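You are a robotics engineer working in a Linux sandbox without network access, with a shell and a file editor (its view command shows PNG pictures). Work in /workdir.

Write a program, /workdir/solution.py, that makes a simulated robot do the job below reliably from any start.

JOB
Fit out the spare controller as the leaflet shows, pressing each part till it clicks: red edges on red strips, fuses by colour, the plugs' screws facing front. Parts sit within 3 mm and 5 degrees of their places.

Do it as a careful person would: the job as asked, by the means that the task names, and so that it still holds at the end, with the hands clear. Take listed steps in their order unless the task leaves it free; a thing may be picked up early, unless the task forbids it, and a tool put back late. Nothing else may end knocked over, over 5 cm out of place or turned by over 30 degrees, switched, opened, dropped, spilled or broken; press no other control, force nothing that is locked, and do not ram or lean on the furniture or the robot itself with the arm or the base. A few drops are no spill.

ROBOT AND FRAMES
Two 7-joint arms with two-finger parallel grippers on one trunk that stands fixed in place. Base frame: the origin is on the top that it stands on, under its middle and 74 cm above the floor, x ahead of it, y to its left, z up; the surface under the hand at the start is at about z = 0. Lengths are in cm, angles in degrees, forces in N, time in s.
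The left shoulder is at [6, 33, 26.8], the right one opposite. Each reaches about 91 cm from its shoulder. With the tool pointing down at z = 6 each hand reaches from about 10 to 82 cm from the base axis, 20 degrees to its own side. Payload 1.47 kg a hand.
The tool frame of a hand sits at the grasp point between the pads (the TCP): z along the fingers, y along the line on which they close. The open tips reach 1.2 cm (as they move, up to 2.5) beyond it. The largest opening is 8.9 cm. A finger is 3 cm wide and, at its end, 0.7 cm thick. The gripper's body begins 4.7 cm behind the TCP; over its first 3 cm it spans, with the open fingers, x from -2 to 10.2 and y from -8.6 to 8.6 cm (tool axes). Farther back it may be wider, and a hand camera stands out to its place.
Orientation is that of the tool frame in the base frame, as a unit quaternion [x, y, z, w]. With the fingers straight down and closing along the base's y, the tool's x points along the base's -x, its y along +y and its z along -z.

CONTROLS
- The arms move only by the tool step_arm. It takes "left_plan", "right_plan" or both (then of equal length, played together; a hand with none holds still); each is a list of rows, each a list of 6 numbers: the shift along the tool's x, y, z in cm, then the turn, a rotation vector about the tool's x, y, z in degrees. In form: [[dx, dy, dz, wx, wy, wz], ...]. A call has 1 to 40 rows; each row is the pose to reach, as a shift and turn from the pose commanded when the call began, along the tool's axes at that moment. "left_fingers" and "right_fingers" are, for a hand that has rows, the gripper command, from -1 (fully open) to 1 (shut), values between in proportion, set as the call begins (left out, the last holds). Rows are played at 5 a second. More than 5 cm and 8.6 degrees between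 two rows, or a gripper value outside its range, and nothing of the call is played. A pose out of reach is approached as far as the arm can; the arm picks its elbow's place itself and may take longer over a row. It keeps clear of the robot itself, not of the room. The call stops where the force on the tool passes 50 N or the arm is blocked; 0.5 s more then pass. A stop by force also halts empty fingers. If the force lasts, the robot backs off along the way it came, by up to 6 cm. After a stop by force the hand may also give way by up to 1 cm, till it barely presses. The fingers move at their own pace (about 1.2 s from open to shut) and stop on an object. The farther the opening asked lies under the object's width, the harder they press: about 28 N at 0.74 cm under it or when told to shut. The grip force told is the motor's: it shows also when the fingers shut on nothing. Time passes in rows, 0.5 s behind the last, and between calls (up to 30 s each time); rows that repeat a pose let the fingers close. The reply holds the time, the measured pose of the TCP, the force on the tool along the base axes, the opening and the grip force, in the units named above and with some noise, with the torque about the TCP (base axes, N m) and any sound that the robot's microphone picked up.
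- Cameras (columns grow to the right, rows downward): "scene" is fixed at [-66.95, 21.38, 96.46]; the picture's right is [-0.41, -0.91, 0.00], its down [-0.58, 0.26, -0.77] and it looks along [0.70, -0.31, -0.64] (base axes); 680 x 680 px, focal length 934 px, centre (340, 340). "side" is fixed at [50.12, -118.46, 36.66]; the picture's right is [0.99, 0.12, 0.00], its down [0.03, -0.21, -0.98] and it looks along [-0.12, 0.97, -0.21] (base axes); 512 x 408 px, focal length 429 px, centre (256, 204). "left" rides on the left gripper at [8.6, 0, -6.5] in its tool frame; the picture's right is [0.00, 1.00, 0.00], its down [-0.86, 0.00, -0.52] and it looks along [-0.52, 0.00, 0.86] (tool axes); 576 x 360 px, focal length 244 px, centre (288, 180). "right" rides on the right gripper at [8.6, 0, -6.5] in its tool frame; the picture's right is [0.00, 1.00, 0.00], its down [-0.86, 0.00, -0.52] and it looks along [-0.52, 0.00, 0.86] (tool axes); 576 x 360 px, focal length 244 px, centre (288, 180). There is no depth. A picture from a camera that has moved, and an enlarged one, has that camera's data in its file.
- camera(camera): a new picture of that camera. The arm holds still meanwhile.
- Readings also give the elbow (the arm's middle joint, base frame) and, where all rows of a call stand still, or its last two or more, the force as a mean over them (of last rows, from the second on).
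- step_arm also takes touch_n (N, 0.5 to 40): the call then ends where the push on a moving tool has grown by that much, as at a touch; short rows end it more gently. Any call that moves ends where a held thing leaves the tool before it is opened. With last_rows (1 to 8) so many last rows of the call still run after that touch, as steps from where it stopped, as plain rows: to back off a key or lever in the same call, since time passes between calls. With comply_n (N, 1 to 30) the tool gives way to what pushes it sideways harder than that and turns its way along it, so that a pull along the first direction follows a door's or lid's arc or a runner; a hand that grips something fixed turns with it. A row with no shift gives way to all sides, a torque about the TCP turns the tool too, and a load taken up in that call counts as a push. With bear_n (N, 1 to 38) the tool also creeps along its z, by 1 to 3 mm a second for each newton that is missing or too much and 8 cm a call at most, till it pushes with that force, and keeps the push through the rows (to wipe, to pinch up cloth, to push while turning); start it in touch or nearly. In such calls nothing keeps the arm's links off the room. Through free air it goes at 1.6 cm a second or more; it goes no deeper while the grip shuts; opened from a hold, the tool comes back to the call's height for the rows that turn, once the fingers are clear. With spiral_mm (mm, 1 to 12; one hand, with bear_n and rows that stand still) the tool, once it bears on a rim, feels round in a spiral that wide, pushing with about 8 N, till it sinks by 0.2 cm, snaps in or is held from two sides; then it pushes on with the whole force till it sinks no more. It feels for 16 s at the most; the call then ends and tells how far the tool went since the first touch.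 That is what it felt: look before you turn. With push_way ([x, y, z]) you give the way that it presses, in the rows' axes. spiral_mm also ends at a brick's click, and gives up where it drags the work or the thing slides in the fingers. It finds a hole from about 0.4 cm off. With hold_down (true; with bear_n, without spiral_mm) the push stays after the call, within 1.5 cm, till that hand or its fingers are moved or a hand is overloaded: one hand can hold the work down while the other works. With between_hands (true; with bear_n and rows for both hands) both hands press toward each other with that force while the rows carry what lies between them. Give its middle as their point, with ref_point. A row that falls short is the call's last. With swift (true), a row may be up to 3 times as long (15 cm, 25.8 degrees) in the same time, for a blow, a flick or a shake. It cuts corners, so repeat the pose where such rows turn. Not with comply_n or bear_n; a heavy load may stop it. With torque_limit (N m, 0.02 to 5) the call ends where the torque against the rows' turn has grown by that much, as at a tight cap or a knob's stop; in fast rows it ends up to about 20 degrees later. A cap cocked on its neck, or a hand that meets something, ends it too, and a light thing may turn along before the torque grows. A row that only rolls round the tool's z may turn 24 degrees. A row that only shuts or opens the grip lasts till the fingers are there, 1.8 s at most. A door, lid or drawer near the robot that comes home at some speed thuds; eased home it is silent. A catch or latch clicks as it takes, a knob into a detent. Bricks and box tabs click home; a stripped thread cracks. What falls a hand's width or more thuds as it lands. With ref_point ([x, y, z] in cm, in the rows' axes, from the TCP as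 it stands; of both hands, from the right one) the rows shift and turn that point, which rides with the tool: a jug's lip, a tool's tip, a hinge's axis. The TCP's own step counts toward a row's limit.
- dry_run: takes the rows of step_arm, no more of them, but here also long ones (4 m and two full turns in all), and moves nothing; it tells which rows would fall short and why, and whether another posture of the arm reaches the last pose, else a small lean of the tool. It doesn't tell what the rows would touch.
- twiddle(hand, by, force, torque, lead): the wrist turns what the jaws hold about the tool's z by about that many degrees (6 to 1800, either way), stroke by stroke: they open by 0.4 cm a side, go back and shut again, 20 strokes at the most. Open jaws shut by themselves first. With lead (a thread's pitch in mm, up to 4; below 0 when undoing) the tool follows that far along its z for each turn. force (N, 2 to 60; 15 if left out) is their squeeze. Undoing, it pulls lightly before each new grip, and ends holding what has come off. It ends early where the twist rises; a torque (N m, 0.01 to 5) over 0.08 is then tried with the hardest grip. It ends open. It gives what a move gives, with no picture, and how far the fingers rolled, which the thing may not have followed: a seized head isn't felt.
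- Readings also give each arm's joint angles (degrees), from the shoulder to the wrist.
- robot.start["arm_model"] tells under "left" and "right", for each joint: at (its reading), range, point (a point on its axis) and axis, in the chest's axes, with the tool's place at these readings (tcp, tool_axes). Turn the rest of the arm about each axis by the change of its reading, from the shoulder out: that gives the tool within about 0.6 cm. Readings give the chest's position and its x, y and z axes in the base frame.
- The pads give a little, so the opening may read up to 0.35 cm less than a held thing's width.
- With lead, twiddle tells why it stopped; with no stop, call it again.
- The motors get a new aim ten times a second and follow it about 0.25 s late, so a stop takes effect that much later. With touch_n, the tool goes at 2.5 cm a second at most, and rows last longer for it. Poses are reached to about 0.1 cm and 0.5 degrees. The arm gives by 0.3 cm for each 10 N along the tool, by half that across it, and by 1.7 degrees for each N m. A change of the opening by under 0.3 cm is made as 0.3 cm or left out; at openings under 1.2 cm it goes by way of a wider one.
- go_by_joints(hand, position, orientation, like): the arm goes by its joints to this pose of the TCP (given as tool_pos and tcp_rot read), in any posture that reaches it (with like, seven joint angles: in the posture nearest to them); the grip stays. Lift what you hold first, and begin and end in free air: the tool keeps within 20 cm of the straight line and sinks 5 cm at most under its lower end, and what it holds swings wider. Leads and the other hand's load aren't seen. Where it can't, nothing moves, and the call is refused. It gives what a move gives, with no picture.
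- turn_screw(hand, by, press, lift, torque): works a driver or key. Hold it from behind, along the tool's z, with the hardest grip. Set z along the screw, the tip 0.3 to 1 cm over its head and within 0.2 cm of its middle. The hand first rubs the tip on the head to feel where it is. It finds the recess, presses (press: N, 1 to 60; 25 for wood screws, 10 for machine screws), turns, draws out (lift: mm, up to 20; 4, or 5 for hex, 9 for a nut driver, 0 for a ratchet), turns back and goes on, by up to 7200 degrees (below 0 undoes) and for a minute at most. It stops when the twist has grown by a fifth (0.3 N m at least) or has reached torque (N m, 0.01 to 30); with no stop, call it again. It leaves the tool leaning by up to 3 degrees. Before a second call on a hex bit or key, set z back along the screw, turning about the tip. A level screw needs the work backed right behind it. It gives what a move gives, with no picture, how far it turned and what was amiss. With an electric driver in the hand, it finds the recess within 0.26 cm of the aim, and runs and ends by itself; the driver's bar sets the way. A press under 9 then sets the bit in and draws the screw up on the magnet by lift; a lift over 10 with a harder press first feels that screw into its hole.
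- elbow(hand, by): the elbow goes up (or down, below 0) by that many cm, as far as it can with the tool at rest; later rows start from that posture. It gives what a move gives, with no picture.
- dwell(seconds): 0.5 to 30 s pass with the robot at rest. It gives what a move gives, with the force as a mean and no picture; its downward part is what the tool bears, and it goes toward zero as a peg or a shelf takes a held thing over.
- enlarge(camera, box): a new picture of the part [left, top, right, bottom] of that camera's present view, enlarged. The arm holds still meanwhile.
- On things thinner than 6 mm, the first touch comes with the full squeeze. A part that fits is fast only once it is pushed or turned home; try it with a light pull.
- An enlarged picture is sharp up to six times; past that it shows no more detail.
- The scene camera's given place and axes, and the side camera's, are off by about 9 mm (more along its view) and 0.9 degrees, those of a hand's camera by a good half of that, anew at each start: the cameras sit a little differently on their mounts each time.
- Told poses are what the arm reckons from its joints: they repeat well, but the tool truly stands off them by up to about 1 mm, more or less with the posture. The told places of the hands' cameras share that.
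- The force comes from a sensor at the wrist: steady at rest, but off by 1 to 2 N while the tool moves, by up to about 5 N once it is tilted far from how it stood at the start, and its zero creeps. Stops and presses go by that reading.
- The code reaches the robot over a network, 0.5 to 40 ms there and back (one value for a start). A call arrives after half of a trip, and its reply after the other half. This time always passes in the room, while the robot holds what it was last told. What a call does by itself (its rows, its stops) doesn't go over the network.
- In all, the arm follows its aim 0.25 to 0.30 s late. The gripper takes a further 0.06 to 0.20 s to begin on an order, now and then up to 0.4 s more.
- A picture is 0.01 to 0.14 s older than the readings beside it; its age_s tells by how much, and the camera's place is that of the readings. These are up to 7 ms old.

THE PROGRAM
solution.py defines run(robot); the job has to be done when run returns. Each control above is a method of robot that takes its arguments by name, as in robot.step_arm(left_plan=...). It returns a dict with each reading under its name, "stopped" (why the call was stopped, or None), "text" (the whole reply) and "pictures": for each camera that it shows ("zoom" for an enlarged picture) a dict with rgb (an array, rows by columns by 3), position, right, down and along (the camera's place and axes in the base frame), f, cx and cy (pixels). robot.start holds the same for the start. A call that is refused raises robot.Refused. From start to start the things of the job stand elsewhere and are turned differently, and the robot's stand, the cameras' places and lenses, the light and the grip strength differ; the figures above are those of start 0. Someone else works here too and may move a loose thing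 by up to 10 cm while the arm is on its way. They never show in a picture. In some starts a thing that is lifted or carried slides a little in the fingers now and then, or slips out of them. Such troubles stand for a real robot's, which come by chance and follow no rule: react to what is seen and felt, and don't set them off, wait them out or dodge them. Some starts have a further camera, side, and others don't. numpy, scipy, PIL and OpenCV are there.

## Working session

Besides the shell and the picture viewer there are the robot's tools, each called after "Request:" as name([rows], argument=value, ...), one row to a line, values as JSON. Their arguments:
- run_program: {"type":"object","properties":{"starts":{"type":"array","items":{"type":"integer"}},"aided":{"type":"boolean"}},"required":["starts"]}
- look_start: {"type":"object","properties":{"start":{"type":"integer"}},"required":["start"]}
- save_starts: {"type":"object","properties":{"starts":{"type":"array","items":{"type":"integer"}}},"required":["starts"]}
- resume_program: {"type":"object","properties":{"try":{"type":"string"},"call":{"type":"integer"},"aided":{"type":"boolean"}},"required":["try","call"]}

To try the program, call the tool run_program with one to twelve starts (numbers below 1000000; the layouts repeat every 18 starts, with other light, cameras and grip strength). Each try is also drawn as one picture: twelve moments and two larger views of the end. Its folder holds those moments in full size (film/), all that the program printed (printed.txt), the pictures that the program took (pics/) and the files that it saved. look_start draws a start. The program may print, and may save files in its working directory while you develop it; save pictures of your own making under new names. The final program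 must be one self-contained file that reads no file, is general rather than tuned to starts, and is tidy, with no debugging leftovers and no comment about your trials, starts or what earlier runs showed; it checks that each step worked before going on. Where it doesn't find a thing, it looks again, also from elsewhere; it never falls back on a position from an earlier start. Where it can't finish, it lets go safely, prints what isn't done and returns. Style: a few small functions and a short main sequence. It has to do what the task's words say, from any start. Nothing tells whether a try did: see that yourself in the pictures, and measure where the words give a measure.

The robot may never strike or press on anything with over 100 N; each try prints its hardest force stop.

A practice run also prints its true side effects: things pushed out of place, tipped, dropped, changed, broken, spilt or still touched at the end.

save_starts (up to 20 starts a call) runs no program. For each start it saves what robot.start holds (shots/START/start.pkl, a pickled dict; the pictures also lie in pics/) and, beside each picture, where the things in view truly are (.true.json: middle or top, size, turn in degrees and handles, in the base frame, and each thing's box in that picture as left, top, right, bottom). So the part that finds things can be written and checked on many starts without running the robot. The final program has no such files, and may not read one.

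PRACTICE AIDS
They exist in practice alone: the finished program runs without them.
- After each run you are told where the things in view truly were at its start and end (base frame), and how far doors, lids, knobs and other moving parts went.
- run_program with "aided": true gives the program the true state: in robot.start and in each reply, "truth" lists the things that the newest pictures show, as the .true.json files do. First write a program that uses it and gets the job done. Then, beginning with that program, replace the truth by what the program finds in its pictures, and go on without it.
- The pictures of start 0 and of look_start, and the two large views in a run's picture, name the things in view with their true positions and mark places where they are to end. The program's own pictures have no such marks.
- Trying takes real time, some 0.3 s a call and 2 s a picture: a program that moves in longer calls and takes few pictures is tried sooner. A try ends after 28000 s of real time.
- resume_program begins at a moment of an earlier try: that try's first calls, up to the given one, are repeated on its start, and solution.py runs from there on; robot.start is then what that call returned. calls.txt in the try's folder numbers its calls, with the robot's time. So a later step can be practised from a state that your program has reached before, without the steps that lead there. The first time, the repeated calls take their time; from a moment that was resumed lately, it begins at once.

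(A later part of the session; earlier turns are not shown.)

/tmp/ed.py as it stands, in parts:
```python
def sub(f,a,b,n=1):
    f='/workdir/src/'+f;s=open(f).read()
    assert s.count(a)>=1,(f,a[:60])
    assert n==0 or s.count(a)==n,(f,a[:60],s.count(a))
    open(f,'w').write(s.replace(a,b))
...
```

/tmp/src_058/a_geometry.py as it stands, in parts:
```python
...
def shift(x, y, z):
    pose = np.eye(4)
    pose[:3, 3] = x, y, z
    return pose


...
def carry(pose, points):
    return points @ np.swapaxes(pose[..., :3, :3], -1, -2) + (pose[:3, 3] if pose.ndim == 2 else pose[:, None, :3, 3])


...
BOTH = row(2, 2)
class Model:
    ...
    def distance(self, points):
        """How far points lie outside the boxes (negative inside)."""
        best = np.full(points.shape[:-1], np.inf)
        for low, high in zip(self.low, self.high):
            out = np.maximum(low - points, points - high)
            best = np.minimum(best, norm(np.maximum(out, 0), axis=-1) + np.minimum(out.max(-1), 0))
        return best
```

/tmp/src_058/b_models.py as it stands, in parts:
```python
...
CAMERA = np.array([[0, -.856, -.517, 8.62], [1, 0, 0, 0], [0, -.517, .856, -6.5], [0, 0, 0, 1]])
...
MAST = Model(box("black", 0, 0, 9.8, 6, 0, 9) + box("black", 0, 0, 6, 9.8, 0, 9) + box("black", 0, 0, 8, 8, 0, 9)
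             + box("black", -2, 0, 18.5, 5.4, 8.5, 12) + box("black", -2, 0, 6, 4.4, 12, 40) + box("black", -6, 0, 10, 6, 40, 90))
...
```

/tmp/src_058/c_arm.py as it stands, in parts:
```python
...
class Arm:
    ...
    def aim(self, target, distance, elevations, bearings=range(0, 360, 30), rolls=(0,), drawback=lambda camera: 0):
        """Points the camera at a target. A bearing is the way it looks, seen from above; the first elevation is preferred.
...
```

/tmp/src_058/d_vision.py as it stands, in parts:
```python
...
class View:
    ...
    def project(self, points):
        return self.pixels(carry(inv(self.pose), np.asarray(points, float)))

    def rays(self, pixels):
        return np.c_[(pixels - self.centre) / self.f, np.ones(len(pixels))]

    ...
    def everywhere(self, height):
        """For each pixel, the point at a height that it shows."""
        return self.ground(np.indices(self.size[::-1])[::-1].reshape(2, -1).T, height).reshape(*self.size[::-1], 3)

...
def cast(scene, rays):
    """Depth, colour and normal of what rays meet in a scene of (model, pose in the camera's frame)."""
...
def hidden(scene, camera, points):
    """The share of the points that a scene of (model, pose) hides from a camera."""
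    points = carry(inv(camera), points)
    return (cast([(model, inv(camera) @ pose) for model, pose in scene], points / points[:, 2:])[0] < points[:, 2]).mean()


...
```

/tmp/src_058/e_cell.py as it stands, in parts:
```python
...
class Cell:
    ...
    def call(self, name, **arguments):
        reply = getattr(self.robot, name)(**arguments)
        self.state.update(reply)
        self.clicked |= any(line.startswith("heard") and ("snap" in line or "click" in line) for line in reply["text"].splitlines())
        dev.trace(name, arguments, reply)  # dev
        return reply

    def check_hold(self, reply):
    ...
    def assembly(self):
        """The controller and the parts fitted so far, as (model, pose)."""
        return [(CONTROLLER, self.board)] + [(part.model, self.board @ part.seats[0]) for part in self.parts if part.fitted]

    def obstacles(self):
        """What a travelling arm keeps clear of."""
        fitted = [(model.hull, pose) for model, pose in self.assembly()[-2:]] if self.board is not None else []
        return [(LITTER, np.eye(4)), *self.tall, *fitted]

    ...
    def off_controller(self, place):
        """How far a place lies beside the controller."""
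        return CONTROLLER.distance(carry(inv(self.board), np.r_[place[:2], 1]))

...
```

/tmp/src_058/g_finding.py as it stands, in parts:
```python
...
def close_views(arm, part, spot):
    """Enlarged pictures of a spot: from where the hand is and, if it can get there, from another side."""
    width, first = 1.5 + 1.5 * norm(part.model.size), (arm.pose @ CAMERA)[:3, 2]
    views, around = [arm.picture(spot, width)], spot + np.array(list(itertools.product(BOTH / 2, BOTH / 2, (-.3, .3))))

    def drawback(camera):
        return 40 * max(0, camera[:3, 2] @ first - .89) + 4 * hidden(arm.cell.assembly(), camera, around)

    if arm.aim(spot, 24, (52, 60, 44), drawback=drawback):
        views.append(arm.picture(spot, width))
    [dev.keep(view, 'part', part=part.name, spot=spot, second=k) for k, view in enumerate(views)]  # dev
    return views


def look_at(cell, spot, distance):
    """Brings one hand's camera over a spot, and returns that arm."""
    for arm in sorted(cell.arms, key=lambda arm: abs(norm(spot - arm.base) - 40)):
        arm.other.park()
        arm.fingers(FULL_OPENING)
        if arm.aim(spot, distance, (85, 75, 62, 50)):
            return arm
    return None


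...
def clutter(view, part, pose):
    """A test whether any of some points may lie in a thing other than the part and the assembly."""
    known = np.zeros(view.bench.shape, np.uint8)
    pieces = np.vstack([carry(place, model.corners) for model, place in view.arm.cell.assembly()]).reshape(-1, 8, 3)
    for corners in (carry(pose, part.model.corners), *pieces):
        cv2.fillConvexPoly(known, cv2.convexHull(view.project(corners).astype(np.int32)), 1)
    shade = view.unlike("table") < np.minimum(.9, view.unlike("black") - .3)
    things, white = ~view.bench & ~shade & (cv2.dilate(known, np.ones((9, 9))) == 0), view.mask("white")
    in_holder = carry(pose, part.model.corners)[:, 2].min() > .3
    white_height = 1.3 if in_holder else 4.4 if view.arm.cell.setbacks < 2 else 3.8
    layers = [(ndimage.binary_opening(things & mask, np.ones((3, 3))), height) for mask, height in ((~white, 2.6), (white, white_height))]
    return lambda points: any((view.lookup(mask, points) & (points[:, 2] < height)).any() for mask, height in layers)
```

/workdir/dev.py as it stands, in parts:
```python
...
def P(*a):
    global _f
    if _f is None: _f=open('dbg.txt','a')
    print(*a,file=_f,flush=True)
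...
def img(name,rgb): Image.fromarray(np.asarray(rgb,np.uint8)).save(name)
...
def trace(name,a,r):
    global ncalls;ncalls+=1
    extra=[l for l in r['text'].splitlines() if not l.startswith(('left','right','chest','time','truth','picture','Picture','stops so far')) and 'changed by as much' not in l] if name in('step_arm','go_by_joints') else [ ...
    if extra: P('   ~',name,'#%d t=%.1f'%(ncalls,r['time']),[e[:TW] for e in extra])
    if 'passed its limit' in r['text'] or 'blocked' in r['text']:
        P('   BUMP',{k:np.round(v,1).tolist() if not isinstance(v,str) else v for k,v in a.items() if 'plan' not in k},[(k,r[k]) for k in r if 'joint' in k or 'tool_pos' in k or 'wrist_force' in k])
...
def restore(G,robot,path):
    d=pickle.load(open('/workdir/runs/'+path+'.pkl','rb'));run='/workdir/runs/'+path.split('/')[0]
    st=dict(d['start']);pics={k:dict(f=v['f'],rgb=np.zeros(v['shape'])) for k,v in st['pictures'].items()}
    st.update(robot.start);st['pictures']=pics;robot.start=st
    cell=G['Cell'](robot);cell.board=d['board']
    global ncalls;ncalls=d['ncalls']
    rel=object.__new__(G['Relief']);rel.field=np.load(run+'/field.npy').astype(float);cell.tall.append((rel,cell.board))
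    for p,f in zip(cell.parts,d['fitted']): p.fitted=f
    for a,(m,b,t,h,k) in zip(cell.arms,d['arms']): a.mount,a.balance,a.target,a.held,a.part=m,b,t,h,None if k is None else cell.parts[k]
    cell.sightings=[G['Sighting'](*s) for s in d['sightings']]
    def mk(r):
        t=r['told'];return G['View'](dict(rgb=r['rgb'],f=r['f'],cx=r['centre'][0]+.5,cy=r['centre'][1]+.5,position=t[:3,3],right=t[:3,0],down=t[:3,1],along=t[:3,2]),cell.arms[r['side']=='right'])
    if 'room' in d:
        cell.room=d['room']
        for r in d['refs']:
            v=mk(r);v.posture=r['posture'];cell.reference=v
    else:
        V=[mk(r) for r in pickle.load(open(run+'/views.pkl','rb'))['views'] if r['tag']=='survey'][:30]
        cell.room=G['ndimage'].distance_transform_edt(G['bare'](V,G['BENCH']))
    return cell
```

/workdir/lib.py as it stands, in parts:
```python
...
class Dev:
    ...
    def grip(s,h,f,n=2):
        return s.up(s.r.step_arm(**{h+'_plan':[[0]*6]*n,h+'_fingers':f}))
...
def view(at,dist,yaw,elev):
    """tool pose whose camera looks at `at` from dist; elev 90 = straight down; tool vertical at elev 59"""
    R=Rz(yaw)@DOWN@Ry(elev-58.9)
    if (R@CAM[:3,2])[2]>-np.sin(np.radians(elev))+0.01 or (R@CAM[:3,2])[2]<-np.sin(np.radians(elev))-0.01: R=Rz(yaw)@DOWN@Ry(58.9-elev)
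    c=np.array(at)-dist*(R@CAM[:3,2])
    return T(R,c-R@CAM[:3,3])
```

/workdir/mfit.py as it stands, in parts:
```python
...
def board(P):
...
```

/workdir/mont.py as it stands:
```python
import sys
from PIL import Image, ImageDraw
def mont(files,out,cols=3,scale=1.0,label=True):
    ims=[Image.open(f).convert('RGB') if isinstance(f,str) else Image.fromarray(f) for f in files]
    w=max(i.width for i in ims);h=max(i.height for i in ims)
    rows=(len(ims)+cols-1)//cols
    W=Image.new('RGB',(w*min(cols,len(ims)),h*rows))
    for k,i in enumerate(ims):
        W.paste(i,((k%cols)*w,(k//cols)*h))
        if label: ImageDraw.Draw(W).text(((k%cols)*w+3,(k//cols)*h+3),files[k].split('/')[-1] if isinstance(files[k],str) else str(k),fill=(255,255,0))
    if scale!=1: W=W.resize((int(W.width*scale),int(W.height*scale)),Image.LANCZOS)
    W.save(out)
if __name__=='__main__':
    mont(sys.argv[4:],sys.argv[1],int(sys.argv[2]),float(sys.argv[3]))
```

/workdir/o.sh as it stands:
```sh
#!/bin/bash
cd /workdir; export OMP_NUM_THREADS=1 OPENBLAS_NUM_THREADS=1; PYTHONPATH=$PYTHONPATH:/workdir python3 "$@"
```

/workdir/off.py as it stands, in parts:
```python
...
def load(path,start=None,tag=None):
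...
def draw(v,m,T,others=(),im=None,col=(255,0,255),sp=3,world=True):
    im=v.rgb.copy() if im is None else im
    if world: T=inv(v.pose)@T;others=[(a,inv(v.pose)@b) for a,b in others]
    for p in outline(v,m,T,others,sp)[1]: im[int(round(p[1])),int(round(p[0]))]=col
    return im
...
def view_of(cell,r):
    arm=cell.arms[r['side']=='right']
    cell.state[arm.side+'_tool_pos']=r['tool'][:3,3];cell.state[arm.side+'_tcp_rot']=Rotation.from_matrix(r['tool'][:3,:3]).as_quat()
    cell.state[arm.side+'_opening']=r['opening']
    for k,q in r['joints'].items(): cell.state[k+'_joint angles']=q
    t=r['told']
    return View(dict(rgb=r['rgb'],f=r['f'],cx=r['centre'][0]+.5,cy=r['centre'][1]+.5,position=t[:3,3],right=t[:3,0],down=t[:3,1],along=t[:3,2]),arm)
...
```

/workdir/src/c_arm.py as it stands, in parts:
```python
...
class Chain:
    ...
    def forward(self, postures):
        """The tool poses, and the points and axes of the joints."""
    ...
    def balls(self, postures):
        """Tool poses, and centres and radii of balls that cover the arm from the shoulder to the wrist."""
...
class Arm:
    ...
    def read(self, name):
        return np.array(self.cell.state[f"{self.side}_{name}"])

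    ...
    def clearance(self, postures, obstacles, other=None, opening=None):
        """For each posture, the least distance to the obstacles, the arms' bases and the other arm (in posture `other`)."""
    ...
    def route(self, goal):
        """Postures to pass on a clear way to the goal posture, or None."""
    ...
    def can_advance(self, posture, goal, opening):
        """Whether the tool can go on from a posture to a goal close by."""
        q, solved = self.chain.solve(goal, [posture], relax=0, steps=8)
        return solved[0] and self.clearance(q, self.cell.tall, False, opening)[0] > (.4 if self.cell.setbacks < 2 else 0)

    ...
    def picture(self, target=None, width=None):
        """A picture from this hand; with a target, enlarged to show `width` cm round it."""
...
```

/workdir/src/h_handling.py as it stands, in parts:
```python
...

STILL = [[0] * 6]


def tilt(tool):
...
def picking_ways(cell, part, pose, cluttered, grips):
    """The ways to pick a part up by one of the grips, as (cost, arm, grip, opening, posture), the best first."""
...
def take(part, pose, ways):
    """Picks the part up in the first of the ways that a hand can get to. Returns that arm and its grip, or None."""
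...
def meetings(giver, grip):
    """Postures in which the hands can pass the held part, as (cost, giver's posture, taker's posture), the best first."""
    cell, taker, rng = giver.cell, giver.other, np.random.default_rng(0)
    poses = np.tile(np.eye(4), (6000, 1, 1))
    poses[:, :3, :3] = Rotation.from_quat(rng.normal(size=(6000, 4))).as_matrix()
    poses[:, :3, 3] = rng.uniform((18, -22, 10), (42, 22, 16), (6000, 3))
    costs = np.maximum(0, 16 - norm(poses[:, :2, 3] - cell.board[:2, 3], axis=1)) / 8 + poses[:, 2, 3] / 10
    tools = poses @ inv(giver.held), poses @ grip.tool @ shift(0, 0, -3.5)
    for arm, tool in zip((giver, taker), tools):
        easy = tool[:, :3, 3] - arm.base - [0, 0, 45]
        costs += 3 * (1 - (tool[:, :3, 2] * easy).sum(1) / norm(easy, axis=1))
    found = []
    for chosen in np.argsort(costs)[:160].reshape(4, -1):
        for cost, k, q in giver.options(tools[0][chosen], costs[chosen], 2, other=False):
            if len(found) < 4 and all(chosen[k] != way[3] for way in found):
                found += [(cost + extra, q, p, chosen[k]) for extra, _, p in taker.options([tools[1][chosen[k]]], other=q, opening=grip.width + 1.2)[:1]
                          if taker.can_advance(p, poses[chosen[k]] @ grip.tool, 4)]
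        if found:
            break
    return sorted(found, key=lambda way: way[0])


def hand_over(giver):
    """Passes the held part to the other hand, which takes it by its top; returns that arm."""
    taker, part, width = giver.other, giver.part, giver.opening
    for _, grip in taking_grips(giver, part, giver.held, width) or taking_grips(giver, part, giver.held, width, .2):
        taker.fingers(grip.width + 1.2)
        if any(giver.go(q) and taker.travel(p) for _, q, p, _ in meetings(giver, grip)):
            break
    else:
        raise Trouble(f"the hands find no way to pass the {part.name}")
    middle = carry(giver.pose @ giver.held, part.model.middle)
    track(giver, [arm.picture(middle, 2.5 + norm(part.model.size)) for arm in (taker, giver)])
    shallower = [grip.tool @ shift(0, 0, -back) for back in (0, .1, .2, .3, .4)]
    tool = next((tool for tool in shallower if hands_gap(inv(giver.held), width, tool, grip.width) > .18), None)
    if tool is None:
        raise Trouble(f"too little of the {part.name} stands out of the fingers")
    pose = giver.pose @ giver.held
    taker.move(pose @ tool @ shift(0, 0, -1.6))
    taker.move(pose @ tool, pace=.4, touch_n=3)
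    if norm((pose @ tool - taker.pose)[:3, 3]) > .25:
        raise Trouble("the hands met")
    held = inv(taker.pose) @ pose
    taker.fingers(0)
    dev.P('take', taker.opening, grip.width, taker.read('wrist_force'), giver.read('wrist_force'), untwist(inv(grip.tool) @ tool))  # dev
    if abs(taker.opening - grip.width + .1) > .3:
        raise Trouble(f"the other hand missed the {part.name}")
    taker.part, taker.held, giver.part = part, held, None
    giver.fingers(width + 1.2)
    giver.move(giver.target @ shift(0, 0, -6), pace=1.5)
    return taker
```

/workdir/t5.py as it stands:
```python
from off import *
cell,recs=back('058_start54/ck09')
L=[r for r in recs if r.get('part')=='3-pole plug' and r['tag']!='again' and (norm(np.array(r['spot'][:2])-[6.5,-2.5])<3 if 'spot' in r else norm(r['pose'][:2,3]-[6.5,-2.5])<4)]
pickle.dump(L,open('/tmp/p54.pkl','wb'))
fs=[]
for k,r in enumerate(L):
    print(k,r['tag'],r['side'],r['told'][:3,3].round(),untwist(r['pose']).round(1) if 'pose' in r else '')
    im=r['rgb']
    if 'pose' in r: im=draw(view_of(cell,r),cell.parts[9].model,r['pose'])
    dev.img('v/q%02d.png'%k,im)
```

```bash
cd /workdir && cat > /tmp/e2.py <<'EOF'
import sys;sys.path.insert(0,'/workdir')
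from ed import *
sub('h_handling.py','''            if len(found) < 4 and all(chosen[k] != way[3] for way in found):
''','''            if len(found) < 4 and all(chosen[k] != way[3] for way in found) and giver.can_advance(q, tools[0][chosen[k]] @ shift(0, 0, -RETREAT), 4):
''')
sub('h_handling.py','''giver.target @ shift(0, 0, -6), pace''','''giver.target @ shift(0, 0, -RETREAT), pace''')
sub('h_handling.py','''STILL = [[0] * 6]
''','''STILL = [[0] * 6]
RETREAT = 6         # how far a hand draws back once it has passed a part on
''')
sub('e_cell.py','''        dev.trace(name, arguments, reply)  # dev
''','''        dev.trace(name, arguments, reply)  # dev
        dev.near(self, name)  # dev
''')
EOF
python3 /tmp/e2.py
cat >> dev.py <<'EOF'
_el={}
def near(cell,name):
    if name not in('step_arm','go_by_joints') or cell.board is None: return
    for a in cell.arms:
        tool,c,r=a.chain.balls(a.joints);c=c[0];t=tool[0,:3,3];w=c[-1]
        if a.side in _el:
            c0,t0=_el[a.side];de=np.linalg.norm(c[2:4]-c0[2:4],axis=1).max();dt=np.linalg.norm(t-t0)
            if de>.3:
                g=np.min([m.distance((c-p[:3,3])@p[:3,:3])-r for m,p in cell.tall],0);g[[0,1,4]]=99
                if name=='step_arm' and de>dt+2: P('   ELBOW',a.side,'#%d'%ncalls,'elbow %.1f tool %.1f gap %.1f'%(de,dt,g[2:4].min()),a.joints)
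                if g[:11].min()<3: P('   NEAR',a.side,name,'#%d'%ncalls,g.argmin(),'%.1f'%g.min(),a.joints)
        _el[a.side]=c,t
EOF
cat > t8.py <<'EOF'
from off import *
import off,time
cell=dev.restore(off.__dict__,types.SimpleNamespace(start={}),'058_start57/ck00')
J=pickle.load(open('/tmp/j57.pkl','rb'));print(J)
EOF
./o.sh t8.py
```

```text
{'left': array([-16.1, -67.7, -14.4, 139.2,  17.8, 102.5, -77.2]), 'right': array([ 10.3, -11.9,  -0.1, 145.5,   7.1,  42. , 125.6])}
```

```bash
cd /workdir && cat > t8.py <<'EOF'
from off import *
import off,time
cell=dev.restore(off.__dict__,types.SimpleNamespace(start={}),'058_start57/ck00')
J=pickle.load(open('/tmp/j57.pkl','rb'))
for k,q in J.items(): cell.state[k+'_joint angles']=q
arm=cell.arms[0]
print(arm.clearance([arm.joints],cell.obstacles()))
tool,c,r=arm.chain.balls(arm.joints)
print((cell.tall[1][0].distance(carry(inv(cell.board),c[0]))-r).round(1))
shapes=((-48, 128, 100), (-42, 100, 120), (-35, 60, 80))
spots = np.array([(bearing, lean, 0, elbow, 0, wrist, -77) for lean, elbow, wrist in shapes for bearing in (-15, -45, 15, 0, 40, -80, -120)])
room=arm.clearance(spots,cell.obstacles())
for s,x in zip(spots,room):
    t=time.time();w=arm.route(s) if x>.8 else None
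    print(s,x.round(1),w and len(w),'%.1fs'%(time.time()-t))
EOF
./o.sh t8.py; grep -n -e TROUBLE -e "^=====" -e FITTED runs/058_start57/dbg.txt | head -40
```

```text
[6.502]
[11.5  1.7 25.  17.9  6.   8.2 12.9 17.5 18.4 15.6 13.4 13.5 12.9 13.1 11.6  7.5]
[-15 -48   0 128   0 100 -77] 0.3 None 0.0s
[-45 -48   0 128   0 100 -77] -0.5 None 0.0s
[ 15 -48   0 128   0 100 -77] 5.4 1 0.0s
[  0 -48   0 128   0 100 -77] 4.5 1 0.0s
[ 40 -48   0 128   0 100 -77] 3.1 1 0.0s
[-80 -48   0 128   0 100 -77] 0.8 None 0.0s
[-120  -48    0  128    0  100  -77] 3.7 None 1.2s
[-15 -42   0 100   0 120 -77] 3.9 1 0.0s
[-45 -42   0 100   0 120 -77] 1.5 1 0.0s
[ 15 -42   0 100   0 120 -77] 6.3 1 0.0s
[  0 -42   0 100   0 120 -77] 7.5 1 0.0s
[ 40 -42   0 100   0 120 -77] 4.3 1 0.0s
[-80 -42   0 100   0 120 -77] 2.7 2 0.3s
[-120  -42    0  100    0  120  -77] 4.6 2 0.6s
[-15 -35   0  60   0  80 -77] 6.2 2 0.1s
[-45 -35   0  60   0  80 -77] 4.3 2 0.1s
[ 15 -35   0  60   0  80 -77] 6.7 1 0.0s
[  0 -35   0  60   0  80 -77] 7.5 1 0.0s
[ 40 -35   0  60   0  80 -77] 5.7 1 0.0s
[-80 -35   0  60   0  80 -77] 5.2 2 0.3s
[-120  -35    0   60    0   80  -77] 6.2 2 0.5s
57:===== stepper driver 1 t=128.9 cpu 62
239:TROUBLE stepper driver 1 no hand can get at the stepper driver 1 t=3943
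320:TROUBLE stepper driver 1 no hand can get at the stepper driver 1 t=5159
409:TROUBLE stepper driver 1 no hand can get at the stepper driver 1 t=6787
566:TROUBLE stepper driver 1 no hand can get at the stepper driver 1 t=7284
672:TROUBLE stepper driver 1 no hand can get at the stepper driver 1 t=8484
746:TROUBLE stepper driver 1 no hand can get at the stepper driver 1 t=8906
1020:TROUBLE stepper driver 1 no hand can get at the stepper driver 1 t=11644
1241:TROUBLE stepper driver 1 no hand can get at the stepper driver 1 t=12932
1332:TROUBLE stepper driver 1 no hand can get at the stepper driver 1 t=13334
1438:TROUBLE stepper driver 1 no hand can get at the stepper driver 1 t=14515
```

```bash
cd /workdir && ./o.sh t5.py | head -40; python3 mont.py v/m.png 4 0.7 v/q0[0-9].png v/q1[01].png
```

```text
0 wide left [ 5. -3. 25.] 
1 part left [ 5. -3. 25.] 
2 part left [ 15. -16.  21.] 
3 hover left [ 12. -15.  12.] [  7.2  -4.    0.8 -88.8  52.5  90.5]
4 wide left [ 5. -4. 25.] 
5 part left [ 5. -4. 25.] 
6 part left [ 14. -15.  21.] 
7 wide left [ 6. -4. 25.] 
8 part left [ 6. -4. 25.] 
9 part left [21. -2. 20.] 
10 hover left [ 14. -16.  10.] [  6.4  -3.2   0.8 -63.2  73.6  64.9]
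11 wide left [ 5. -4. 25.] 
12 part left [ 5. -4. 25.] 
13 part left [20. -9. 20.] 
14 wide right [ 5.  0. 25.] 
15 part right [ 5.  0. 25.] 
16 part right [15. 13. 18.] 
17 wide left [ 5. -3. 25.] 
18 part left [ 5. -3. 25.] 
19 part left [19.  6. 21.] 
20 wide left [ 4. -2. 25.] 
21 part left [ 4. -2. 25.] 
22 part left [ 14. -14.  21.] 
```

View /workdir/v/m.png

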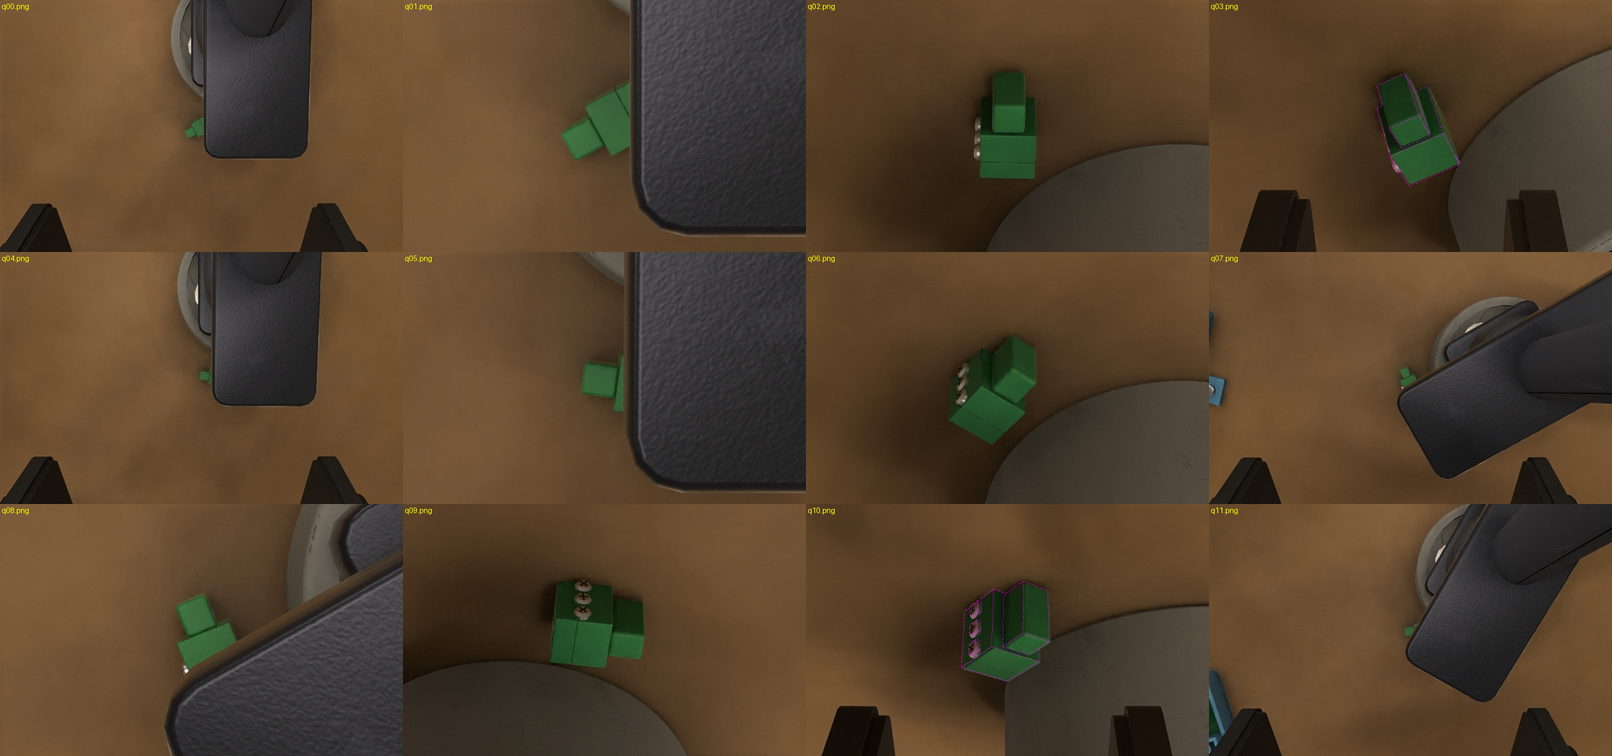

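```bash
cd /workdir && cat > /tmp/e3.py <<'EOF'
import sys;sys.path.insert(0,'/workdir')
from ed import *
sub('e_cell.py','''    def obstacles(self):
''','''    def screening(self, camera, spot):
        """How much (0 to 1) the mast and the assembly hide of a small thing at a spot."""
        around = spot + np.array(list(itertools.product(BOTH * .7, BOTH * .7, (-.3, .3))))
        return hidden([(MAST, np.eye(4)), *self.assembly()], camera, around)

    def obstacles(self):
''')
sub('g_finding.py','''    views, around = [arm.picture(spot, width)], spot + np.array(list(itertools.product(BOTH / 2, BOTH / 2, (-.3, .3))))

    def drawback(camera):
        return 40 * max(0, camera[:3, 2] @ first - .89) + 4 * hidden(arm.cell.assembly(), camera, around)
''','''    views = [arm.picture(spot, width)]

    def drawback(camera):
        return 40 * max(0, camera[:3, 2] @ first - .89) + 5 * arm.cell.screening(camera, spot)
''')
sub('g_finding.py','''        if arm.aim(spot, distance, (85, 75, 62, 50)):
''','''        if arm.aim(spot, distance, (85, 75, 62, 50), drawback=lambda camera: 8 * cell.screening(camera, spot)):
''')
sub('g_finding.py','''for model, place in view.arm.cell.assembly()]).reshape(-1, 8, 3)
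    for corners in (carry(pose, part.model.corners), *pieces):
        cv2.fillConvexPoly(known, cv2.convexHull(view.project(corners).astype(np.int32)), 1)
''','''for model, place in view.arm.cell.assembly()]).reshape(-1, 8, 3)
    for corners in (carry(pose, part.model.corners), *pieces):
        cv2.fillConvexPoly(known, cv2.convexHull(view.project(corners).astype(np.int32)), 1)
    floor = view.everywhere(0)[::4, ::4]
    behind_mast = cast([(MAST, inv(view.pose))], view.rays(view.project(floor).reshape(-1, 2)))[0] < 100
''')
EOF
echo
```

```text
(no output)
```

```bash
cd /workdir && python3 - <<'EOF'
s=open('/tmp/e3.py').read()
s=s[:s.index("sub('g_finding.py','''for model, place in view.arm")]
s+="""
sub('h_handling.py','''    leeway = .35 * grip.width if loose else .3
''','''    leeway = (.35 if arm.cell.off_controller(tool[:3, 3]) < 2 else .75) * grip.width if loose else .3
''')
sub('h_handling.py','''    for first in range(0, len(grips), 200):
        arm, _ = take(part, pose, picking_ways(cell, part, pose, cluttered, grips[first:first + 200]))
''','''    batches = (picking_ways(cell, part, pose, cluttered, grips[first:first + 200]) for first in range(0, len(grips), 200))
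    for ways in itertools.islice(filter(None, batches), 2):
        arm, _ = take(part, pose, ways)
''')
"""
exec(s)
EOF
cat > t8.py <<'EOF'
from off import *
import off,time
cell=dev.restore(off.__dict__,types.SimpleNamespace(start={}),'058_start54/ck09')
for spot in ([6.4,-1.9,1],[7.2,-4,1],[20,-20,1],cell.board[:3,3]):
  spot=np.array(spot)
  for arm in cell.arms:
    got=[]
    arm.travel=lambda q: got.append(q) or True
    t=time.time()
    ok=arm.aim(spot,24,(85,75,62,50),drawback=lambda camera: 8*cell.screening(camera,spot))
    if ok:
        cam=arm.chain.forward(got[0])[0][0]@CAMERA@arm.mount
        print(spot,arm.side,cam[:3,3].round(1),cell.screening(cam,spot),'%.2fs'%(time.time()-t))
    else: print(spot,arm.side,'none')
EOF
./o.sh t8.py
```

```text
[ 6.4 -1.9  1. ] left [ 4.6 -2.9 24.9] 0.5 0.31s
[ 6.4 -1.9  1. ] right [17.7 -1.9 22.2] 0.0 0.29s
[ 7.2 -4.   1. ] left [ 5.4 -3.  24.9] 0.0 0.30s
[ 7.2 -4.   1. ] right [ 5.1 -4.  24.9] 0.0 0.29s
[ 20 -20   1] left [ 18.2 -21.   24.9] 0.0 0.27s
[ 20 -20   1] right [ 20.  -22.1  24.9] 0.0 0.27s
[ 29.282 -17.242   0.01 ] left [ 27.2 -17.2  23.9] 1.0 0.26s
[ 29.282 -17.242   0.01 ] right [ 30.3 -19.1  23.9] 1.0 0.29s
```

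```bash
cd /workdir && cat > t8.py <<'EOF'
from off import *
import off,time
cell=dev.restore(off.__dict__,types.SimpleNamespace(start={}),'058_start54/ck09')
L=pickle.load(open('/tmp/p54.pkl','rb'))
fs=[]
for k in (0,7,11,14,17,20):
    v=view_of(cell,L[k]);dev.img('v/r%02d.png'%k,draw(v,MAST,np.eye(4),sp=2));fs.append('v/r%02d.png'%k)
print(' '.join(fs))
EOF
python3 mont.py v/m.png 3 0.9 $(./o.sh t8.py)
```

```text
(no output)
```

View /workdir/v/m.png

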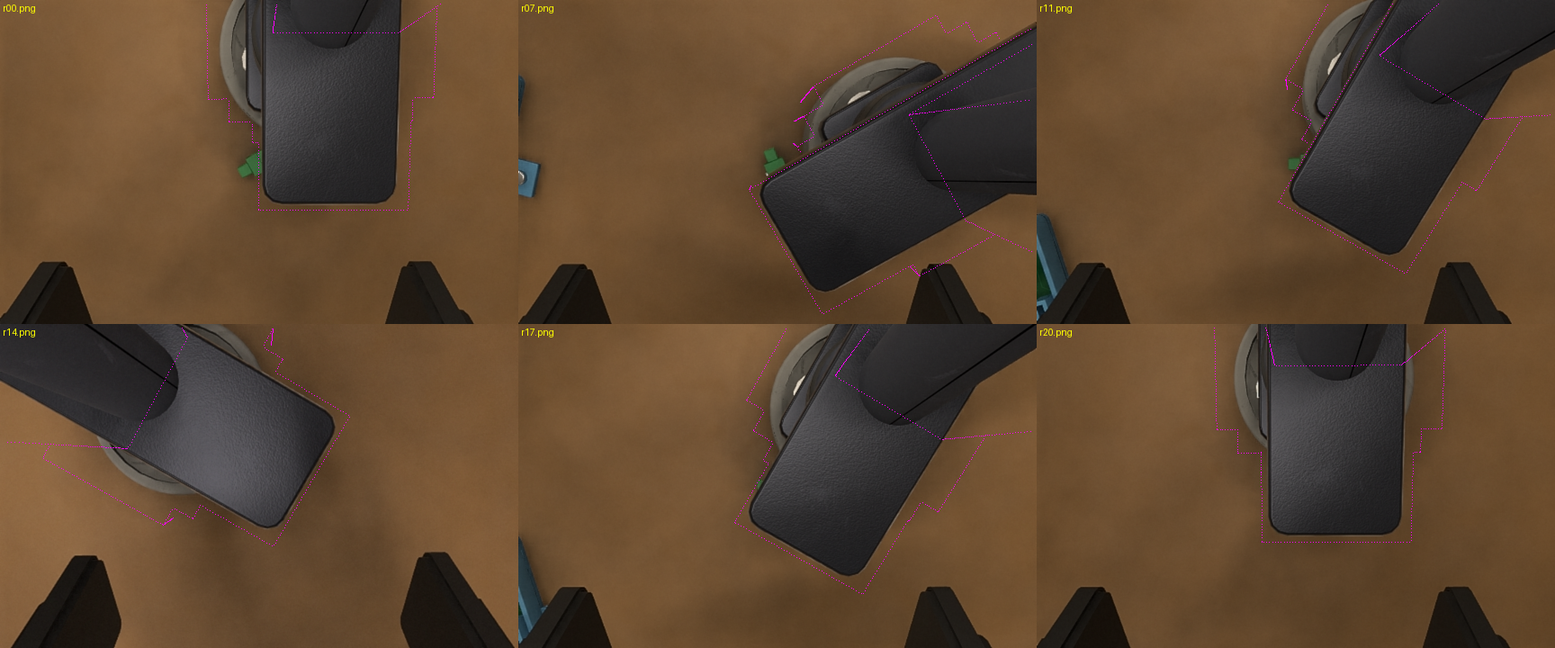

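```bash
cd /workdir && cat > /tmp/e4.py <<'EOF'
import sys;sys.path.insert(0,'/workdir')
from ed import *
sub('e_cell.py','''    def screening(self, camera, spot):
        """How much (0 to 1) the mast and the assembly hide of a small thing at a spot."""
        around = spot + np.array(list(itertools.product(BOTH * .7, BOTH * .7, (-.3, .3))))
''','''    def screening(self, camera, spot, reach):
        """How much (0 to 1) the mast and the assembly hide of what lies within reach of a spot."""
        around = spot + np.array(list(itertools.product(BOTH * reach, BOTH * reach, (-.3, .3))))
''')
sub('g_finding.py','5 * arm.cell.screening(camera, spot)','5 * arm.cell.screening(camera, spot, .5)')
sub('g_finding.py','''def look_at(cell, spot, distance):
    """Brings one hand's camera over a spot, and returns that arm."""
''','''def look_at(cell, spot, distance):
    """Brings one hand's camera over a spot, and returns that arm. It looks aslant where the mast is in the way."""
    def drawback(camera):
        return 14 * cell.screening(camera, spot, 1.4) * (cell.off_controller(spot) > 3)

''')
sub('g_finding.py','drawback=lambda camera: 8 * cell.screening(camera, spot)):','drawback=drawback):')
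EOF
python3 /tmp/e4.py
cat > t8.py <<'EOF'
from off import *
import off,time
cell=dev.restore(off.__dict__,types.SimpleNamespace(start={}),'058_start54/ck09')
for spot in ([6.4,-1.9,1],[7.2,-4,1],[6,3,1],[20,-20,1],cell.board[:3,3]):
  spot=np.array(spot)
  for arm in cell.arms:
    got=[]
    arm.travel=lambda q: got.append(q) or True
    t=time.time()
    ok=arm.aim(spot,24,(85,75,62,50),drawback=lambda camera: 14*cell.screening(camera,spot,1.4))
    if ok:
        cam=arm.chain.forward(got[0])[0][0]@CAMERA@arm.mount
        print(spot,arm.side,cam[:3,3].round(1),cell.screening(cam,spot,1.4),'%.2fs'%(time.time()-t))
    else: print(spot,arm.side,'none')
EOF
./o.sh t8.py; python3 build.py
```

```text
[ 6.4 -1.9  1. ] left [ 14.1 -15.3  19.4] 0.0 0.31s
[ 6.4 -1.9  1. ] right [17.7 -1.9 22.2] 0.0 0.31s
[ 7.2 -4.   1. ] left [ 5.4 -3.  24.9] 0.0 0.30s
[ 7.2 -4.   1. ] right [ 5.1 -4.  24.9] 0.0 0.30s
[6 3 1] left [ 13.7 -10.4  19.4] 0.25 0.30s
[6 3 1] right [17.3  3.  22.2] 0.25 0.31s
[ 20 -20   1] left [ 18.2 -21.   24.9] 0.25 0.28s
[ 20 -20   1] right [ 20.  -22.1  24.9] 0.25 0.27s
[ 29.282 -17.242   0.01 ] left [ 27.2 -17.2  23.9] 1.0 0.27s
[ 29.282 -17.242   0.01 ] right [ 30.3 -19.1  23.9] 1.0 0.30s
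1744 lines
```

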